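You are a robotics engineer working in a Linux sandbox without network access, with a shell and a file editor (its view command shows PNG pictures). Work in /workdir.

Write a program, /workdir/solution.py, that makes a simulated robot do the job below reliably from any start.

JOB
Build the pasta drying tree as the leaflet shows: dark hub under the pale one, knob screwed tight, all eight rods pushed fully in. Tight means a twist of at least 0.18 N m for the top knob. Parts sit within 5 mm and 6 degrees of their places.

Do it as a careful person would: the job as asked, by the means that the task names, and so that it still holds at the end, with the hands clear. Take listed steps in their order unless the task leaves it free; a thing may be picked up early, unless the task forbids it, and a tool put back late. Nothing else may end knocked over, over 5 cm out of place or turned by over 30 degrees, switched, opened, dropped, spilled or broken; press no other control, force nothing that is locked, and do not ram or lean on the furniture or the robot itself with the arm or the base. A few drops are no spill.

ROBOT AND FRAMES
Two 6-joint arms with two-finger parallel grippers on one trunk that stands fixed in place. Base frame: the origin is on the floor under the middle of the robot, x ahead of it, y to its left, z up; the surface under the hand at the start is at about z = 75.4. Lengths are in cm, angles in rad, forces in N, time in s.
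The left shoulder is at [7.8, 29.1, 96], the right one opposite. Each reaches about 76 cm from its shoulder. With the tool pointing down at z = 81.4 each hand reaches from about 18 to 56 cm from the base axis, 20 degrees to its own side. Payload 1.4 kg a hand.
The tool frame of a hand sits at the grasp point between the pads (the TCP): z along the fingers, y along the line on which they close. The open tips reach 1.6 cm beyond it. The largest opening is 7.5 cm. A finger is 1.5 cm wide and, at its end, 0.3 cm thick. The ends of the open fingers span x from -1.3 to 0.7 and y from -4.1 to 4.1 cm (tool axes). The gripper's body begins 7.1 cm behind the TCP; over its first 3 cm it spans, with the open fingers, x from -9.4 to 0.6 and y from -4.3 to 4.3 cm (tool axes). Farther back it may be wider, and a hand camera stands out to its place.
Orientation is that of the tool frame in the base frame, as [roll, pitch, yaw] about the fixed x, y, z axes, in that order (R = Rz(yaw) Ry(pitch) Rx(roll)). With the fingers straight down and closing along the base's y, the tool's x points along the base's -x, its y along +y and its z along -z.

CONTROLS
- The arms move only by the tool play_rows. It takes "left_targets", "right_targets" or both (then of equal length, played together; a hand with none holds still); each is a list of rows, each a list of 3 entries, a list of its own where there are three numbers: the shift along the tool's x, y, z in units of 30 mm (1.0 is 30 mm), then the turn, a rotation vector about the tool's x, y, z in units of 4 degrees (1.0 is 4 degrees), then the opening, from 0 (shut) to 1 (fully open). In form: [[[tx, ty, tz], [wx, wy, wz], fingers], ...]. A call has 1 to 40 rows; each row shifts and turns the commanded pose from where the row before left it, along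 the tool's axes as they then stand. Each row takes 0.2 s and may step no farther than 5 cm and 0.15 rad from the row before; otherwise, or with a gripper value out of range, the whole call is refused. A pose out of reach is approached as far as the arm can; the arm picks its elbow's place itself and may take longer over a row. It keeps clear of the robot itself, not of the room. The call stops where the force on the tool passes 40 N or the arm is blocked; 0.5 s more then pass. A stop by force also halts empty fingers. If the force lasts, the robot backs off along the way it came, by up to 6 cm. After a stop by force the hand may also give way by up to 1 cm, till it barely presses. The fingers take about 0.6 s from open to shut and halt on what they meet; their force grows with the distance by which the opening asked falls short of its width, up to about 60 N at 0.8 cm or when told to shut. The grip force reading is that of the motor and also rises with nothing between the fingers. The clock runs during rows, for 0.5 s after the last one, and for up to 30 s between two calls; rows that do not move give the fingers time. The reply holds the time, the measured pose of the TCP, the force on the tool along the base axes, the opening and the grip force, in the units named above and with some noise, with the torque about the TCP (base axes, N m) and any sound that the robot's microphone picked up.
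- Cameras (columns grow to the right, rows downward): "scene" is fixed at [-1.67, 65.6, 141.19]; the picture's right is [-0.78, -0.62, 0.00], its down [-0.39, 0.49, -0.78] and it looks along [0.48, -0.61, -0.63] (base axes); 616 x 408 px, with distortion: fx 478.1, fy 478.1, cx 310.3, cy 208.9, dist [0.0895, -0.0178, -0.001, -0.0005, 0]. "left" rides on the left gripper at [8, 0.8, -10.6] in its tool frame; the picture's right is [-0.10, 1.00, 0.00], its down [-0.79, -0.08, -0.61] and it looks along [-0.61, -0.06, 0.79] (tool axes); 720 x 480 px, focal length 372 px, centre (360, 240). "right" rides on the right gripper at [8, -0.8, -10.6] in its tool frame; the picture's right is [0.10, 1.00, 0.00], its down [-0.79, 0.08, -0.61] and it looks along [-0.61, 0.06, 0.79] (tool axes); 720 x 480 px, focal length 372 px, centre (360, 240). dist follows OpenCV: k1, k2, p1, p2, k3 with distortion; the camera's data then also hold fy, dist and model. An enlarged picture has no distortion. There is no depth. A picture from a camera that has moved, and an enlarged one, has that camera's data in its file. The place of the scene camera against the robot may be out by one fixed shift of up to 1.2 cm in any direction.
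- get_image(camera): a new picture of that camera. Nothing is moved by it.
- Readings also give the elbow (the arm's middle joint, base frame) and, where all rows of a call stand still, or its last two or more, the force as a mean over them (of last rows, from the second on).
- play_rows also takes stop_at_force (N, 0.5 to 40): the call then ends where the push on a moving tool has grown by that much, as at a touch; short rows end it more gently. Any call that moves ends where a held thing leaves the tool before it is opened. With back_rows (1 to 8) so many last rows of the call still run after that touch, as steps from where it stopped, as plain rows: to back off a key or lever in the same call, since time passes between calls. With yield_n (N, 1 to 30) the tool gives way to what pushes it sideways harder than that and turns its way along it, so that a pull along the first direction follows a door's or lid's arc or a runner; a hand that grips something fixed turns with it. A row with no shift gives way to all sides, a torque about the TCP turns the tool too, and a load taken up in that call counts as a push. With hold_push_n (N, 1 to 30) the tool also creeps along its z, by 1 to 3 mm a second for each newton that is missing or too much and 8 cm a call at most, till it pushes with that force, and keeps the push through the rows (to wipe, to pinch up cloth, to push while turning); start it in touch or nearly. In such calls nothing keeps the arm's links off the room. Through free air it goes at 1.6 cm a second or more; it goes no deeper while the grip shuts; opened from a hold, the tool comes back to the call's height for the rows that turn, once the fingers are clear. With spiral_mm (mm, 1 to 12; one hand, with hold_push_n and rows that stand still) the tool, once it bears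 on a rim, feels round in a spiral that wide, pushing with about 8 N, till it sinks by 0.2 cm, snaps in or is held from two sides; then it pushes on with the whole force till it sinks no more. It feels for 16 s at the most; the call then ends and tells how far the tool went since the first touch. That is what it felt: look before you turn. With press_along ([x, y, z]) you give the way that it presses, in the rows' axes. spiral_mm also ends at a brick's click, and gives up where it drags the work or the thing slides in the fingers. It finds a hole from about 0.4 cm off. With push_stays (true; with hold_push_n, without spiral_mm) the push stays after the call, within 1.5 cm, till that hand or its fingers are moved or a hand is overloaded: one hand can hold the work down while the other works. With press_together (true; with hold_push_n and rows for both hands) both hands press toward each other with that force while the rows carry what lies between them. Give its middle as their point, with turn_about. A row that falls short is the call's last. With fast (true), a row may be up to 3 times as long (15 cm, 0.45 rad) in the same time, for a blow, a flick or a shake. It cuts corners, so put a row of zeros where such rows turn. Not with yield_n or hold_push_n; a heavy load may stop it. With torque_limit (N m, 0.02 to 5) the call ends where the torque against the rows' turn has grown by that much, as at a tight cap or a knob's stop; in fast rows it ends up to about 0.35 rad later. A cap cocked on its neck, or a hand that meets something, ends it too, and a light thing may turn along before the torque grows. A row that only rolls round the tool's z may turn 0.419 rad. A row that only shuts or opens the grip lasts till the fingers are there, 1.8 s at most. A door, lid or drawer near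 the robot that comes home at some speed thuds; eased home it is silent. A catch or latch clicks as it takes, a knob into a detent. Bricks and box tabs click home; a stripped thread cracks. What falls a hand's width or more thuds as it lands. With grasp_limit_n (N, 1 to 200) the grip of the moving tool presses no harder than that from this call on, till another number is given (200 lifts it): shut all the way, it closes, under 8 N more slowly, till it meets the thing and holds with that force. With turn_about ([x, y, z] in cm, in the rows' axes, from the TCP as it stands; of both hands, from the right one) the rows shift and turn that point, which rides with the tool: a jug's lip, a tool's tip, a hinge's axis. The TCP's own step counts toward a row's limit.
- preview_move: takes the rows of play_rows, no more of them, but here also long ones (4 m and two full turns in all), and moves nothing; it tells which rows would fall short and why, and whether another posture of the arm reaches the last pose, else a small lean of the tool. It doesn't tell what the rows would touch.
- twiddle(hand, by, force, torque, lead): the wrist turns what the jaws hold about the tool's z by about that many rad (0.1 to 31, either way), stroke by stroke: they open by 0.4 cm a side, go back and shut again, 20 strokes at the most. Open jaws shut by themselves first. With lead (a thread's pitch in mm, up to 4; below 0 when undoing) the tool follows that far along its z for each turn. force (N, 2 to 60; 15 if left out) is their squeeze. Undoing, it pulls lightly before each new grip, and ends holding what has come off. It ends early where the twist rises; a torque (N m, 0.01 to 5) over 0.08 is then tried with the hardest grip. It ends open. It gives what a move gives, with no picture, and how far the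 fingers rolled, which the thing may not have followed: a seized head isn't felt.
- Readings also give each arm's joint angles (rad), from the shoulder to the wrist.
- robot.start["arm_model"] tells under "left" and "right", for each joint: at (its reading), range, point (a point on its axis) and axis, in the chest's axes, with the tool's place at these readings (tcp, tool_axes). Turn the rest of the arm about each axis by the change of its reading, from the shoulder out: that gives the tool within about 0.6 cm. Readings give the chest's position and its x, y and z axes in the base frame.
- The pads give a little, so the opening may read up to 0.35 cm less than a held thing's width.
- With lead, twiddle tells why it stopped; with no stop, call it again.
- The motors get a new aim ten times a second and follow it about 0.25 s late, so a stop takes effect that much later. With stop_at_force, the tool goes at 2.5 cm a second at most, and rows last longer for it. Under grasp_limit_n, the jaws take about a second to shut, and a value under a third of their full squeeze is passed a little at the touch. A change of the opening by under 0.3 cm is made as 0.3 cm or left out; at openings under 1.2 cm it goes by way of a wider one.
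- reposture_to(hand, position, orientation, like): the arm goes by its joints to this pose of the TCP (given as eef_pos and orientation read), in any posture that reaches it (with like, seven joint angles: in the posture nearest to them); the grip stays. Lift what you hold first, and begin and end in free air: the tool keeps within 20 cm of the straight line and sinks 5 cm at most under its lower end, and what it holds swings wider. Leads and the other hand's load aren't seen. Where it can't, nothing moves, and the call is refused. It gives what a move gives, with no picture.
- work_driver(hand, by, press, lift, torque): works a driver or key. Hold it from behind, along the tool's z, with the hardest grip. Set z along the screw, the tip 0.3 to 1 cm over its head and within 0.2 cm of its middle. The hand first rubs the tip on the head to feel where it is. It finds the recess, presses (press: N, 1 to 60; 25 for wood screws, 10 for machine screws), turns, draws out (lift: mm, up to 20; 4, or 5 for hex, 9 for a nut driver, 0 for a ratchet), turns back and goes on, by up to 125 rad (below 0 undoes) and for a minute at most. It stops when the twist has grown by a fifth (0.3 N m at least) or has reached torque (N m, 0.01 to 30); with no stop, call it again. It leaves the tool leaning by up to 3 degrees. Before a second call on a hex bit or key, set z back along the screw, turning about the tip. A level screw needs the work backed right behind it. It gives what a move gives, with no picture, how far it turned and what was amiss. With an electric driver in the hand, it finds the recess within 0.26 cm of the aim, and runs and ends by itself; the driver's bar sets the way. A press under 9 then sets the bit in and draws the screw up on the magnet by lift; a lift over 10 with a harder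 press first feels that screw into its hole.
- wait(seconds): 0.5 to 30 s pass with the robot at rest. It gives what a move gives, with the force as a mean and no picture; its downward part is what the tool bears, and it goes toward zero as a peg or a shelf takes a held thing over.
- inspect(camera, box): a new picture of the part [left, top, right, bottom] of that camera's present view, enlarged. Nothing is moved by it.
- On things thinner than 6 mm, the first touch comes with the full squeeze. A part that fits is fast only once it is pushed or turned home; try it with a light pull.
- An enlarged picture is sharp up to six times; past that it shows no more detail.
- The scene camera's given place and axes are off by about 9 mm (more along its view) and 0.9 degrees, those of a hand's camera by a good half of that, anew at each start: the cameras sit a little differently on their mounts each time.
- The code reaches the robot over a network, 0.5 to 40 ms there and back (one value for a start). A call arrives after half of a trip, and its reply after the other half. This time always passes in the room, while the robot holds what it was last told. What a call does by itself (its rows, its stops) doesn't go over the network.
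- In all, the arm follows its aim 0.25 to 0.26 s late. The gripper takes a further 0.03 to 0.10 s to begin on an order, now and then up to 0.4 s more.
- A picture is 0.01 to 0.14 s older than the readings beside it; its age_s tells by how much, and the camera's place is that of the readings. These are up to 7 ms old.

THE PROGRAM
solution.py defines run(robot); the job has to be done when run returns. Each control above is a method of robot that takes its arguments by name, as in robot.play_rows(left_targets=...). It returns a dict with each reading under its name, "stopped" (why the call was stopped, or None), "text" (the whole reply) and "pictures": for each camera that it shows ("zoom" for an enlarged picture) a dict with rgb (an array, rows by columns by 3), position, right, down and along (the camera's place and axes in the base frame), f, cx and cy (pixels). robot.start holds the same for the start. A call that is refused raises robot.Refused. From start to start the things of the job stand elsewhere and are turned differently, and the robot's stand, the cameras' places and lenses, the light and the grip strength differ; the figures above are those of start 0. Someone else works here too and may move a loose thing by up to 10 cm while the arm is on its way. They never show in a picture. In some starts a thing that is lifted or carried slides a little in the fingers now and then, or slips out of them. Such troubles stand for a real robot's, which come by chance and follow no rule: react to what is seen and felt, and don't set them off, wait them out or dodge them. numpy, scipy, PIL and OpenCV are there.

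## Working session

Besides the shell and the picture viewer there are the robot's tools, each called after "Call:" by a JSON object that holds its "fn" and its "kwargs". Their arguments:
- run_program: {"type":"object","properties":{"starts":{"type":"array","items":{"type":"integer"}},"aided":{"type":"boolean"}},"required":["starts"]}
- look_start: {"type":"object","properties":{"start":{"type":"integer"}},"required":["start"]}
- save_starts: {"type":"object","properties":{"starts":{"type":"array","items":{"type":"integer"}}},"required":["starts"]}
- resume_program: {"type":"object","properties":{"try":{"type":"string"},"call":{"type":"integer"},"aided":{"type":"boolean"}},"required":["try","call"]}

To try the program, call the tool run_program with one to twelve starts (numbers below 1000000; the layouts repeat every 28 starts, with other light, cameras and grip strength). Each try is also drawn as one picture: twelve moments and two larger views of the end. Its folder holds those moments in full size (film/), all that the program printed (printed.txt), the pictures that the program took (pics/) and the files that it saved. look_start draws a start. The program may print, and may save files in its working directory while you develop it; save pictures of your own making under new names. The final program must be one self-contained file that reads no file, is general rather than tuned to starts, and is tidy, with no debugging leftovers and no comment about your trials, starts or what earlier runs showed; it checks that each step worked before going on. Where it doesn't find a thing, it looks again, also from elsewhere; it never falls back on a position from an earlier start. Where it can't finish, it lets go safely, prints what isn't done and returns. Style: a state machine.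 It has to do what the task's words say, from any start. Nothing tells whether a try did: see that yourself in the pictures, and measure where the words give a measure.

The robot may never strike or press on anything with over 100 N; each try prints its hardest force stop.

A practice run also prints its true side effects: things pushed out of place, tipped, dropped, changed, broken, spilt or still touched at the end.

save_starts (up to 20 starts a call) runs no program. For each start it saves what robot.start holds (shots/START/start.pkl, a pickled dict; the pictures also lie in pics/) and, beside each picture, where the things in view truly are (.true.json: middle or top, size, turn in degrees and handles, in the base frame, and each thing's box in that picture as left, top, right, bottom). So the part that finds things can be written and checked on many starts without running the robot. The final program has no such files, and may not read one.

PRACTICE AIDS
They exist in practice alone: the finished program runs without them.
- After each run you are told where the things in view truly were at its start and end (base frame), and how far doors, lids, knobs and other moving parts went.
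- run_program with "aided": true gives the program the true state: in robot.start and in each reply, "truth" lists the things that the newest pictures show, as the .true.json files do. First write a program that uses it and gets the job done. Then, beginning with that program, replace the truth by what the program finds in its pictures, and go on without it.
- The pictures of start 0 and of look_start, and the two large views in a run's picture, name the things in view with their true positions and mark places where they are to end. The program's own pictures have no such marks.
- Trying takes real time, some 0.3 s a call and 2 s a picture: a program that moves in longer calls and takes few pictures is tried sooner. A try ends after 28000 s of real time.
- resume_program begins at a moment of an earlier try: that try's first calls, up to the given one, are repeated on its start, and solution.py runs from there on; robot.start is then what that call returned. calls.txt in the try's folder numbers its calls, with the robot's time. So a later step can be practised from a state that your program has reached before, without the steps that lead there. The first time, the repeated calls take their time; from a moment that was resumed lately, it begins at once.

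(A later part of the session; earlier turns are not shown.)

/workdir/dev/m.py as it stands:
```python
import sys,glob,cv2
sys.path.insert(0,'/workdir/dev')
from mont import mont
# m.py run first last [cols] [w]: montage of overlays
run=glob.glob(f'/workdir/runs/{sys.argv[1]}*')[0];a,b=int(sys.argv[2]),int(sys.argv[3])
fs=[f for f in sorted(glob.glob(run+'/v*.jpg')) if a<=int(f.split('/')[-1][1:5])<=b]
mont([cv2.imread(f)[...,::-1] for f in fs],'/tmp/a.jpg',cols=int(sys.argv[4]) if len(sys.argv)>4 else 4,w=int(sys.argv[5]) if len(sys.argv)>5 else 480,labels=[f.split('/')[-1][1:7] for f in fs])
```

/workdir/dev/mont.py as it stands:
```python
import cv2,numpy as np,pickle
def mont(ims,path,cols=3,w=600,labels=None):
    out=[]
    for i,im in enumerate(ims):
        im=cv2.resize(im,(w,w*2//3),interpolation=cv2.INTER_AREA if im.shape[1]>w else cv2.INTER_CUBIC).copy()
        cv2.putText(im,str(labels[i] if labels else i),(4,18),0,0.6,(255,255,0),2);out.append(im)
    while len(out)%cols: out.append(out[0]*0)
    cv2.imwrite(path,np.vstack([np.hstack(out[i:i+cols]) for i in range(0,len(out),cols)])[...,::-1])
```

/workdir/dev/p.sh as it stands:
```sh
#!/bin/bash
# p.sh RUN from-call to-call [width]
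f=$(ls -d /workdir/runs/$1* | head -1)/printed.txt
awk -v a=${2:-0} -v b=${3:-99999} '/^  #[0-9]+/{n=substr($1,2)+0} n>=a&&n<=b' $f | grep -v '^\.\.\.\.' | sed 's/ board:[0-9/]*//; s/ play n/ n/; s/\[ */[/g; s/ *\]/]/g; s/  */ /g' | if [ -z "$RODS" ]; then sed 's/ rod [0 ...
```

```bash
cd /workdir; dev/p.sh 014_start18 38 200 215
```

```text
 #38 t75.9 R n5 p[42.28 3.73 91.67] lag[-0.05 0.26 -0.01 -0.87 -0. 0.12] F[-2.2 -1.2 0.8] M[-0.03 0.2 0.03] g1.7 60 
 #39 t77.4 R n5 p[42.29 3.72 91.67] lag[-0.06 0.23 0.09 -1.01 -0.14 0.06] F[0.2 0.5 0.5] M[-0.09 0. -0.01] g1.7 60 
 #40 t78.9 R n5 p[42.29 3.7 91.63] lag[-0.06 0.67 0.27 0.71 -0.61 0.28] F[-0.4 1.3 2.6] M[-0.08 0.17 -0.01] g1.7 60 
 #41 t80.5 R n5 p[42.28 3.73 91.59] lag[-0.09 1.12 0.73 1.87 -1.01 0.2] F[-0.2 -1. 3.4] M[-0.02 0.13 0.02] g1.7 60 
 #42 t82.0 R n5 p[42.27 3.74 91.55] lag[-0.1 1.55 1.11 3.17 -1.44 0.09] F[-1.4 -1.2 4.8] M[0.07 0.04 0.04] g1.7 59 
pushed [0.04 -0.07 -0.02 -0.3 -0.26 -0.16]
 #43 t82.7 R n1 p[42.3 3.69 91.69] lag[0.08 0.16 -0.22 0.36 0.04 0.03] F[1.2 4.9 0.9] M[-0.03 0.35 -0.06] g1.7 60 
 #44 t84.5 R n1 p[42.24 3.75 91.66] lag[-0.06 0.11 -0.21 0.36 -0.03 -0.06] F[0. 0.4 0.5] M[0.01 -0.01 -0.03] g3.7 0 
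 #45 t85.8 R n4 p[37.86 3.75 92.81] lag[0.18 -0.25 0.34 -0.18 0.46 -0.14] F[2.7 2.2 -1.8] M[-0.01 -0.02 0.05] g3.7 0 
 #46 look right f372 hand[0.45 0.08 0.07 0.05 0.14 -0.41] post:139/145 | post[0.09 0.01 0.56 0.62 0.16 -0.21]
 #47 look left f1032 hand[-0.01 -0.02 0. 0. -0.04 0.] base:310/331 post:64/68 | post[0. 0.05 -0.02 0.08 -0.22 0.01]
seat [0. -0. 0.08 0.26 0.08 -0.15]
 #48 t87.4 L wait n0 p[40.72 16.34 90.89] lag[0.33 0.26 -0.33 -0.16 -0.15 0.] F[-1.7 0.2 -0.1] M[0.01 0. 0.03] g7.5 0 {'seconds': 0.5} 
 #48 t87.4 R wait n0 p[37.84 3.89 92.39] lag[0.17 -0.26 0.34 -0.19 0.46 -0.13] F[1.3 2. 0.] M[0.03 -0.01 0.05] g3.7 0 {'seconds': 0.5} 
SNAP post call 48 clock 87.4
plan dark hub 1.686083561476963 left [[1. -0.02 -0. 48.47]
 [0.02 1. 0. 29.35]
 [0. -0. 1. 77.64]
 [0. 0. 0. 1.]] 0.3127391700000004
 #49 t88.4 L n1 p[40.72 16.34 90.89] lag[0.33 0.26 -0.33 -0.16 -0.15 0.] F[-2.3 0. -0.5] M[-0.01 0.06 0.05] g7.5 0 
 #50 t92.0 L n15 p[51.26 26.71 82.78] lag[-0.17 0.37 -0.05 0.03 0.21 0.26] F[7.8 0.1 -0.7] M[-0.04 0.05 -0.07] g7.5 0 
 #51 look left f372 hand[0.26 0.08 0.04 0.01 0.53 -0.23] dark hub:97/111 pale hub:110/124 | dark hub[-0.28 -0.01 0.27 0.77 -0.82 0.65]
 #52 t96.2 L n17 p[50.91 27.06 78.41] lag[-0.13 -0.33 0.77 -0.6 -0.11 -0.1] F[8.9 -0.8 -0.2] M[-0.04 0.11 0.03] g7.5 0 
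 #53 t97.6 L n1 p[50.9 27.06 78.39] lag[-0.02 -0.35 0.76 -0.6 -0.06 -0.08] F[-0.3 -0.6 0.8] M[-0.01 0. 0.01] g5.55 60 {'grasp_limit_n': 200} 
 #54 t98.7 L n3 p[50.73 27.07 80.13] lag[-0.01 -0.71 -0.37 0.4 -0.06 -0.08] F[-6. -0.8 -2.3] M[-0.02 -0.09 0.03] g5.55 60 
 #55 look left f372 hand[-0.05 -0.01 -0.04 -0.01 -0.06 0.01] dark hub:116/128 pale hub:101/117 | dark hub[-0.1 -0.01 0.07 -0.17 -0.27 0.07]
 #56 t102.3 L n13 p[38.23 18.83 80.32] lag[0.18 -0.42 -0.07 0.2 -0.34 0.38] F[3.1 -0.2 -1.3] M[0.01 0.02 -0.02] g5.55 60 
 #57 look left f372 hand[-0.16 -0.15 0.17 -0.05 -0.39 0.17] base:96/110 post:29/32 dark hub:114/128 pale hub:17/22 | dark hub[-0. 0.01 0.01 0.11 -0.1 -0.02]
 #58 t106.0 L n15 p[37.99 18.77 78.67] lag[0.08 -0.09 -0.44 0.36 -0.2 -0.03] F[-7.3 0.9 0.6] M[-0.03 -0.06 0.04] g5.55 60 
 #59 t107.0 L n2 p[38.09 18.63 78.42] lag[-0.09 0.63 -0.39 -0.54 -0.53 -0.1] F[-1.9 0.2 2.8] M[0.04 0.06 0.01] g5.55 60 
 #60 t107.7 L n1 p[38.04 18.62 78.48] lag[-0. 0.08 -0.19 0. -0.13 -0.04] F[-0.5 0.1 -0.1] M[-0.01 0. -0.04] g5.55 60 
 #61 t108.6 L n1 p[38.05 18.62 78.48] lag[0.02 0.07 -0.18 0.01 -0.13 -0.05] F[-1.1 0.3 0.2] M[0.03 0.02 -0.02] g7.5 0 
 #62 t109.9 L n4 p[37.97 18.67 82.87] lag[0.16 -0.88 0.09 0.26 -0.01 0.] F[-0.7 0.1 -1.2] M[0.04 -0.04 0.01] g7.5 0 
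plan dark hub 0.7541923939515762 left None 0.14490407599999955
 #63 t110.8 L n1 p[38. 18.64 82.91] lag[0.1 -0.87 0.19 0.18 -0.02 -0.02] F[-0.7 -0.3 -1.4] M[0.02 -0.07 0.03] g7.5 0 
 #64 t116.9 L n26 p[34.06 19.47 81.04] lag[0.41 -0.27 -0.04 0.68 0.24 0.57] F[-0.3 0.4 2.7] M[0.07 0.08 -0.03] g7.5 0 
 #65 look left f372 hand[0.44 -0.08 0.52 0.05 0.72 0.51] base:104/116 post:7/7 dark hub:94/105 pale hub:35/47 | dark hub[0.01 -0.13 0.8 -0.17 0.32 0.09]
 #66 t121.3 L n17 p[37.33 18.69 78.26] lag[0.19 -0.36 -0.12 0.33 0.27 0.16] F[0.1 0. -0.1] M[0.03 0.05 0.02] g7.5 0 
 #67 t122.9 L n1 p[37.3 18.71 78.23] lag[0.21 -0.36 -0.12 0.22 0.28 0.11] F[-0.5 0.3 0.5] M[0.04 0.03 0.04] g5.55 60 {'grasp_limit_n': 200} 
 #68 t124.2 L n3 p[37.31 18.71 80.24] lag[0.14 -0.68 -0.46 0.27 0.2 0.15] F[2.3 -0.2 -4.6] M[-0.01 -0.09 -0.01] g5.55 60 
 #69 look left f372 hand[0.07 -0.02 0.02 0.04 -0.15 -0.] base:106/113 post:29/31 dark hub:152/165 pale hub:24/28 | dark hub[0. 0.09 -0.04 0.57 0.06 0.11]
 #70 t129.8 R n23 p[26.58 -30.17 101.09] lag[-0.36 -0.21 -0.33 0.21 -0.33 -0.4] F[1.5 1.2 -1.3] M[-0.02 -0.03 -0.02] g3.7 0 
 #71 t135.0 L n23 p[41.79 4.1 111.04] lag[0.23 0.81 -1.4 0.15 0.55 0.19] F[-1.3 2.5 -2.2] M[0.02 0.02 -0.02] g5.55 60 
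 #72 t138.0 R n12 p[35.11 -7.18 110.59] lag[0.17 0.26 -0.24 -0.58 -0.27 -0.12] F[-1.4 -0.9 -1.7] M[0.03 0.04 -0.04] g3.7 0 
 #73 look right f372 hand[0.05 -0.13 0.09 0.2 0.04 -0.2] post:38/42 dark hub:31/61 | post[-0.3 0.15 0. 0.01 -0.13 -0.17]
 #74 look right f848 hand[0.08 -0.03 -0.18 -0.03 -0.03 -0.04] post:61/66 dark hub:140/166 | dark hub[-1.04 0.3 0. 0.33 -1.16 -0.3]
 #75 look left f372 hand[-0.03 0.02 0.04 -0.11 -0.14 0.03] post:21/33 dark hub:102/178 | dark hub(NO)[-0.02 -0.01 0.03 -0.17 0.7 -0.14]
 #76 t142.4 L n16 p[42.56 3.7 108.42] lag[-0.04 -0.02 -0.56 -0.03 0.18 -0.] F[-0.4 1.4 -0.2] M[-0.09 0.03 0.] g5.55 60 
 #77 t145.9 L n15 p[42.74 3.87 108.33] lag[0.06 -0.16 -0.64 0.14 0.28 0.09] F[2. -2.5 0.9] M[0.04 0. 0.] g5.55 60 
 #78 t149.4 L n15 p[42.7 3.96 108.5] lag[0.03 -0.02 -0.68 0.11 0.07 0.09] F[1.2 -2.1 0.5] M[-0.01 0.01 0.03] g5.55 60 
 #79 look right f1188 hand[-0.02 0. -0.04 -0.01 -0.05 -0.02] post:83/90 dark hub:166/195 | dark hub[0.06 0.05 -0.09 0.03 0.07 -0.08] post[-0.02 -0. -0.01 -0.09 0.1 -0.02]
aligned [0.05 0.1 7.5 0.24 -0.1 0.04] 0.09622608605951737
 #80 t151.2 L n5 p[42.63 3.89 107.57] lag[0.1 0.05 -0.69 0.03 0.46 0.19] F[-2. 1.5 -2.5] M[-0.01 -0.03 0.02] g5.55 60 
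 #81 t152.7 L n5 p[42.58 3.94 106.57] lag[0. 0.17 -1.12 0.3 0.26 -0.01] F[-2. 2. -2.5] M[0.02 0.01 0.01] g5.55 60 
 #82 t154.2 L n5 p[42.6 3.9 105.54] lag[-0.04 -0.09 -0.78 0.02 0.17 -0.11] F[-1.5 1.6 -2.2] M[-0.01 -0.05 0.] g5.55 60 
 #83 t155.7 L n5 p[42.65 3.8 104.53] lag[-0.1 -0.24 -0.61 0.08 0.13 -0.21] F[-2.1 2.5 -2.1] M[-0.04 0.04 -0.03] g5.55 60 
 #84 t157.3 L n5 p[42.65 3.83 103.54] lag[0.02 -0.23 -0.56 0.03 0.27 0.01] F[0.7 -0.5 0.2] M[-0.04 -0.01 0.] g5.55 59 
 #85 t158.8 L n5 p[42.67 3.8 102.56] lag[-0.01 -0.26 -0.49 0.06 0.35 0.15] F[1.8 -0.9 1.5] M[0.04 0.02 -0.1] g5.55 60 
 #86 t160.3 L n5 p[42.62 3.86 101.53] lag[-0.05 -0.2 -0.64 0.02 0.25 0.12] F[-2.2 1.5 -2.9] M[-0.09 0. 0.02] g5.55 60 
 #87 t161.8 L n5 p[42.74 3.85 101.09] lag[0.14 0.55 -0.82 0.67 0.28 0.26] F[0.9 -1.3 1.9] M[0.09 0.11 -0.01] g5.55 60 
 #88 t163.6 L n5 p[42.72 3.93 101.07] lag[0.1 0.46 -0.64 0.34 0.11 -0.03] F[2.4 -4. 1.6] M[0.06 0.03 0.09] g5.55 60 
 #89 t165.1 L n5 p[42.65 3.86 100.97] lag[-0.13 0.78 -0.26 1.19 -0.33 0.14] F[-1.3 2.3 2.7] M[0.1 0.11 -0.06] g5.55 60 
 #90 t166.6 L n5 p[42.67 3.85 100.95] lag[-0.02 0.97 0.54 1.76 -0.84 0.08] F[-2.3 2.9 1.1] M[0.02 -0.03 0.01] g5.55 60 
 #91 t168.1 L n5 p[42.68 3.85 100.91] lag[0.01 1.45 0.78 2.85 -1.24 0.21] F[-1.1 2.7 3.1] M[0.09 0.02 0.] g5.55 59 
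pushed [0.01 -0.07 -0.04 -0.3 -0.19 0.01]
 #92 t168.9 L n1 p[42.69 3.82 101.09] lag[-0.16 0.2 -0.37 0.37 -0.29 0.09] F[0.6 -0.3 0.7] M[0.01 0.03 0.] g5.55 60 
 #93 t169.8 L n1 p[42.64 3.83 101.09] lag[-0.06 0.18 -0.21 0.03 -0.02 -0.03] F[-0.5 1.5 -0.7] M[0.01 -0.02 -0.04] g7.5 0 
 #94 t171.1 L n4 p[39.3 3.8 104.15] lag[0.02 -0.48 -0.3 0.2 -0. 0.25] F[0.7 1. -0.8] M[-0.05 -0.03 -0.07] g7.5 0 
 #95 look left f372 hand[0.18 0.01 -0.02 -0.02 0.26 0.2] post:70/73 dark hub:85/99 | dark hub[1.03 -0.07 0.08 -0.16 0.55 0.81]
 #96 look right f1385 hand[0. 0. 0.01 0.01 -0.01 0.] post:17/54 dark hub:104/210 | dark hub(NO)[-0.01 -0. 0.01 -0.02 0.03 0.12]
seat [0.01 -0. -0.03 -0.02 -0.7 0.22]
 #97 t172.5 L wait n0 p[39.13 3.75 104.07] lag[-0.08 -0.44 -0.3 0.19 -0.02 0.16] F[1. 0.1 -0.7] M[-0.06 -0.03 -0.07] g7.5 0 {'seconds': 0.5} 
 #97 t172.5 R wait n0 p[35.07 -7.32 110.71] lag[0.1 0.16 0.01 -0.56 -0.16 -0.1] F[-2. -0.7 -0.2] M[0. 0.01 -0.03] g3.7 0 {'seconds': 0.5} 
SNAP d call 97 clock 172.5
plan pale hub 0.6464552623568516 left None 0.09996584800000008
 #98 t173.3 L n1 p[39.13 3.74 104.07] lag[-0.09 -0.43 -0.31 0.19 -0.02 0.16] F[0.8 -0.4 -0.9] M[-0.05 -0.01 -0.07] g7.5 0 
 #99 t179.5 L n28 p[47.38 36.35 81.97] lag[-0.17 0.06 0.34 -0.05 -0.11 0.29] F[-0.8 -1.1 1.8] M[0.04 0.05 -0.02] g7.5 0 
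 #100 look left f372 hand[0.17 -0.05 -0.06 0.04 0.32 -0.28] pale hub:101/118 | pale hub[0.34 0.07 0.04 0.12 -0.76 0.14]
 #101 t183.9 L n18 p[50.25 36.69 78.28] lag[-0.02 -0.43 0.16 0.23 0.06 0.19] F[-0.5 0.1 0.4] M[0.01 -0.01 0.] g7.5 0 
 #102 t185.3 L n1 p[50.25 36.67 78.27] lag[-0.06 -0.45 0.11 0.33 0.03 0.19] F[-0.3 0.7 0.] M[-0.02 0.01 0.03] g5.55 60 {'grasp_limit_n': 200} 
 #103 t186.4 L n3 p[50.28 36.67 80.02] lag[-0.04 -1.18 0.07 -0.06 0.05 0.19] F[-0.6 -0.4 -1.7] M[0.05 -0.08 0.02] g5.55 60 
 #104 look left f372 hand[0.01 0.04 -0.02 -0.03 0.03 -0.13] pale hub:152/176 | pale hub[-0.11 0.08 0.01 -0.25 -0.22 -0.2]
 #105 t191.3 L n20 p[42.91 4.16 110.65] lag[0.13 -0.22 -1.42 0.54 0.15 0.15] F[-1.7 2.2 -4.3] M[-0.01 -0.12 0.04] g5.55 60 
 #106 t193.8 R n9 p[42.43 -4.75 109.39] lag[-0.16 0.34 -0.1 0.09 -0.35 -0.29] F[5.1 -0.1 3.1] M[-0.1 0. -0.04] g3.7 0 
 #107 look right f372 hand[-0.12 -0.41 0.07 0.34 0.27 0.23] post:35/40 dark hub:25/30 pale hub:69/94 | post[-0.38 0.11 -0.07 0.35 -0.81 0.51]
 #108 look right f716 hand[-0.03 0. 0.06 -0.02 0.08 0.02] post:16/59 pale hub:139/169 | pale hub[-0.07 0.09 -0.13 0.23 -0.17 -0.15]
 #109 look left f372 hand[0.09 -0.15 -0.01 0.26 0.17 0.15] post:37/49 dark hub:27/28 pale hub:133/179 knob:2/10 | pale hub[0.01 -0.07 0.06 0.04 0.02 0.16]
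 #110 t198.2 L n16 p[42.36 3.63 108.45] lag[-0.1 0.06 -0.78 0.14 -0.05 0.19] F[-6.9 3.9 -6.9] M[-0.04 -0.07 0.03] g5.55 60 
 #111 look right f971 hand[0.02 -0.02 -0.02 0.09 -0.08 0.03] post:14/67 pale hub:166/241 | pale hub[-0.07 0.1 -0.05 0. 0.21 0.26] post(NO)[-0.02 -0.02 -0. -0.05 0.03 0.08]
aligned [-0.04 0.05 4.64 -0.15 -0.11 0.11] 0.08905524562987259
 #112 t199.9 L n5 p[42.35 3.55 107.42] lag[-0.13 -0.2 -0.41 -0.07 -0.02 0.02] F[1.1 -1. 0.] M[0.07 0. 0.01] g5.55 60 
 #113 t201.5 L n5 p[42.31 3.59 106.46] lag[-0.04 -0.08 -0.57 -0.01 0.17 0.08] F[0.6 -0.3 1.] M[0.03 -0.04 0.04] g5.55 60 
 #114 t203.0 L n5 p[42.51 3.45 106.4] lag[-0.06 0.69 -0.35 0.87 0.2 0.12] F[-2.7 1.9 -0.6] M[0.02 -0.05 0.] g5.55 60 
 #115 t204.5 L n5 p[42.52 3.37 106.38] lag[-0.28 1.35 -0.31 2.6 -0.09 -0.04] F[2.5 -1. 4.1] M[0.01 0. -0.07] g5.55 60 
 #116 t206.1 L n5 p[42.47 3.42 106.32] lag[-0.11 1.52 0.59 3.16 0.1 0.1] F[0.4 0.1 4.] M[0.07 0.08 -0.02] g5.55 60 
 #117 t207.6 L n5 p[42.4 3.42 106.26] lag[-0.24 2.15 0.83 4.22 0.09 -0.04] F[-1.5 1.7 4.7] M[0.04 -0.01 -0.01] g5.55 60 
pushed [-0.11 -0.21 2.53 -1.66 -0.1 0.05]
Traceback (most recent call last):
 File "solution.py", line 1683, in run
 try: experiment(Tap(robot))
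 ~~~~~~~~~~^^^^^^^^^^^^
 File "solution.py", line 1718, in experiment
 for h in g.hubs: seat(g,h,0);snapshot(g,h.name[0])
 ~~~~^^^^^^^
 File "solution.py", line 1712, in seat
 a=fetch(g,p);present(g,a,p,dip);h=g.push_home(a,p,4.5);print('pushed',dg(p.error));assert h<.3
 ^^^^
AssertionError
wall 411 cpu 25 calls 117
```

```bash
cd /workdir; python3 dev/m.py 014_start18 73 112 3 600
```

```text
(no output)
```

View /tmp/a.jpg

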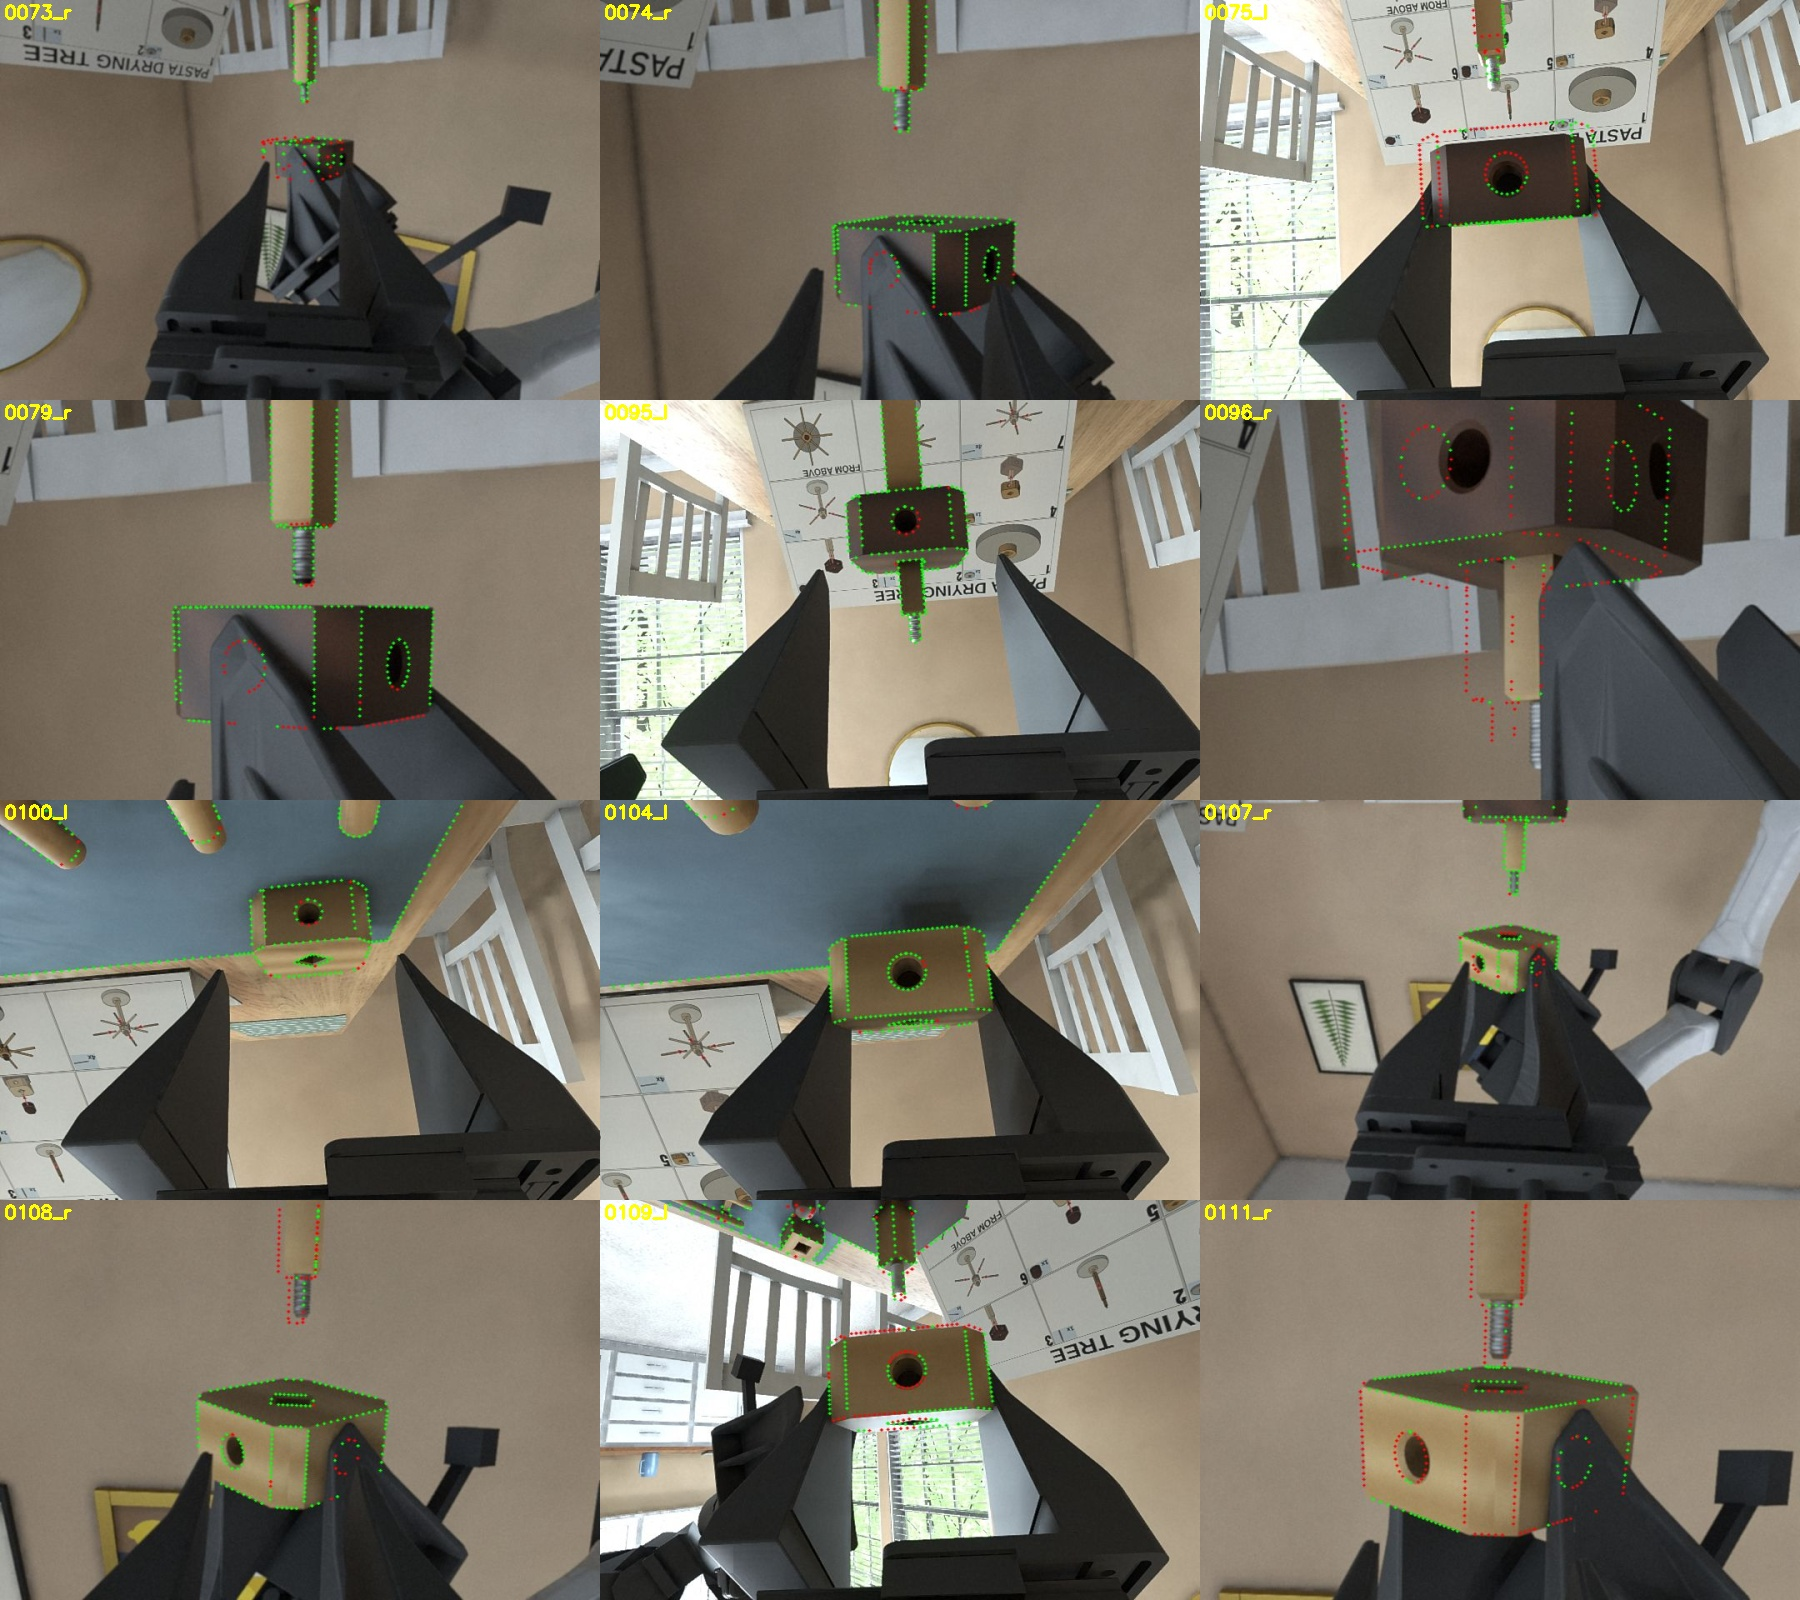

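```bash
cd /workdir; RODS=1 dev/p.sh 014_start0 0 9 260 | head -20; python3 dev/m.py 014_start0 0 12 2 720
```

```text
 #1 t1.0 L repo n0 p[29.2 16.23 102.85] lag[0. 0. 0. 0. 0. 0.] F[0.3 0. 0.1] M[0. -0.05 0.] g7.5 0 
 #2 t1.7 R repo n0 p[39.71 -30.05 88.4] lag[0. 0. 0. 0. 0. 0.] F[-0.2 -0.6 -0.3] M[0.01 -0.02 0.] g7.5 0 
 #3 t4.4 L n11 p[27. 30.95 101.07] lag[-0.17 -0.29 0.37 -0.34 -0.1 -0.28] F[1. -0.5 2.] M[0.04 0.08 0.03] g7.5 0 
 #4 t7.2 R n11 p[27.01 -30.98 101.05] lag[-0.2 -0.39 0.39 0.11 -0.22 -0.13] F[0.9 0.8 0.3] M[-0.02 -0.05 -0.05] g7.5 0 
board True [50. 7.98 76.92]
 #7 look scene f478 hand[0.73 -0.89 0.21 0.58 -1.2 -1.82] rod 1:24/25 rod 2:23/25 rod 3:23/26 rod 4:24/26 rod 5:18/21 rod 6:18/21 rod 7:20/21 rod 8:17/18 | 
 #7 look left f372 hand[0. 0.01 0.02 0.03 -0.02 0.01] base:45/91 post:3/5 rod 1:32/36 rod 2:33/36 rod 3:34/36 rod 4:34/36 rod 5:3/6 | base(NO)[0. 0.07 0. 0.02 -0.01 1.93]
base [2.78 -1.15 -0.]
 #7 look left f372 hand[-0. 0.01 0.02 0.01 -0.01 0.01] base:44/92 post:3/5 dark hub:38/41 rod 1:32/36 rod 2:33/36 rod 3:34/36 rod 4:34/36 rod 5:3/6 | dark hub[-0.34 0.01 0.22 0.2 0.32 0.93]
dark hub [11.69 23.07 1.62]
 #7 look left f372 hand[0. 0. 0.01 0.01 -0.01 0.01] base:44/92 post:3/5 dark hub:39/43 pale hub:27/32 rod 1:33/36 rod 2:33/36 rod 3:34/36 rod 4:34/36 rod 5:3/6 | pale hub[-0.01 -0.01 -0.01 -0.52 -0.18 0.69]
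pale hub [10.48 32.55 1.51]
 #7 look right f372 hand[-0.04 -0.04 -0.01 -0.08 0.08 -0.01] base:27/67 post:68/75 knob:14/17 rod 5:26/33 rod 6:30/33 rod 7:28/33 rod 8:28/32 | knob[0.1 0.04 -0.08 -2.21 0.04 -0.07]
knob [1.01 -17.42 1.41]
 #8 t18.9 L n15 p[50.2 7.74 90.14] lag[0.2 0.96 -1.21 0.56 -0.06 -0.01] F[0.1 0.4 0.1] M[0.04 0.07 -0.04] g7.5 0 
 #9 look left f372 hand[-0.37 0.81 -0.2 -0.43 -0.71 -0.74] base:32/136 post:55/64 knob:16/28 rod 5:15/23 rod 6:5/15 rod 7:4/11 rod 8:5/6 | 
Traceback (most recent call last):
 File "solution.py", line 1683, in run
 try: experiment(Tap(robot))
 ~~~~~~~~~~^^^^^^^^^^^^
```

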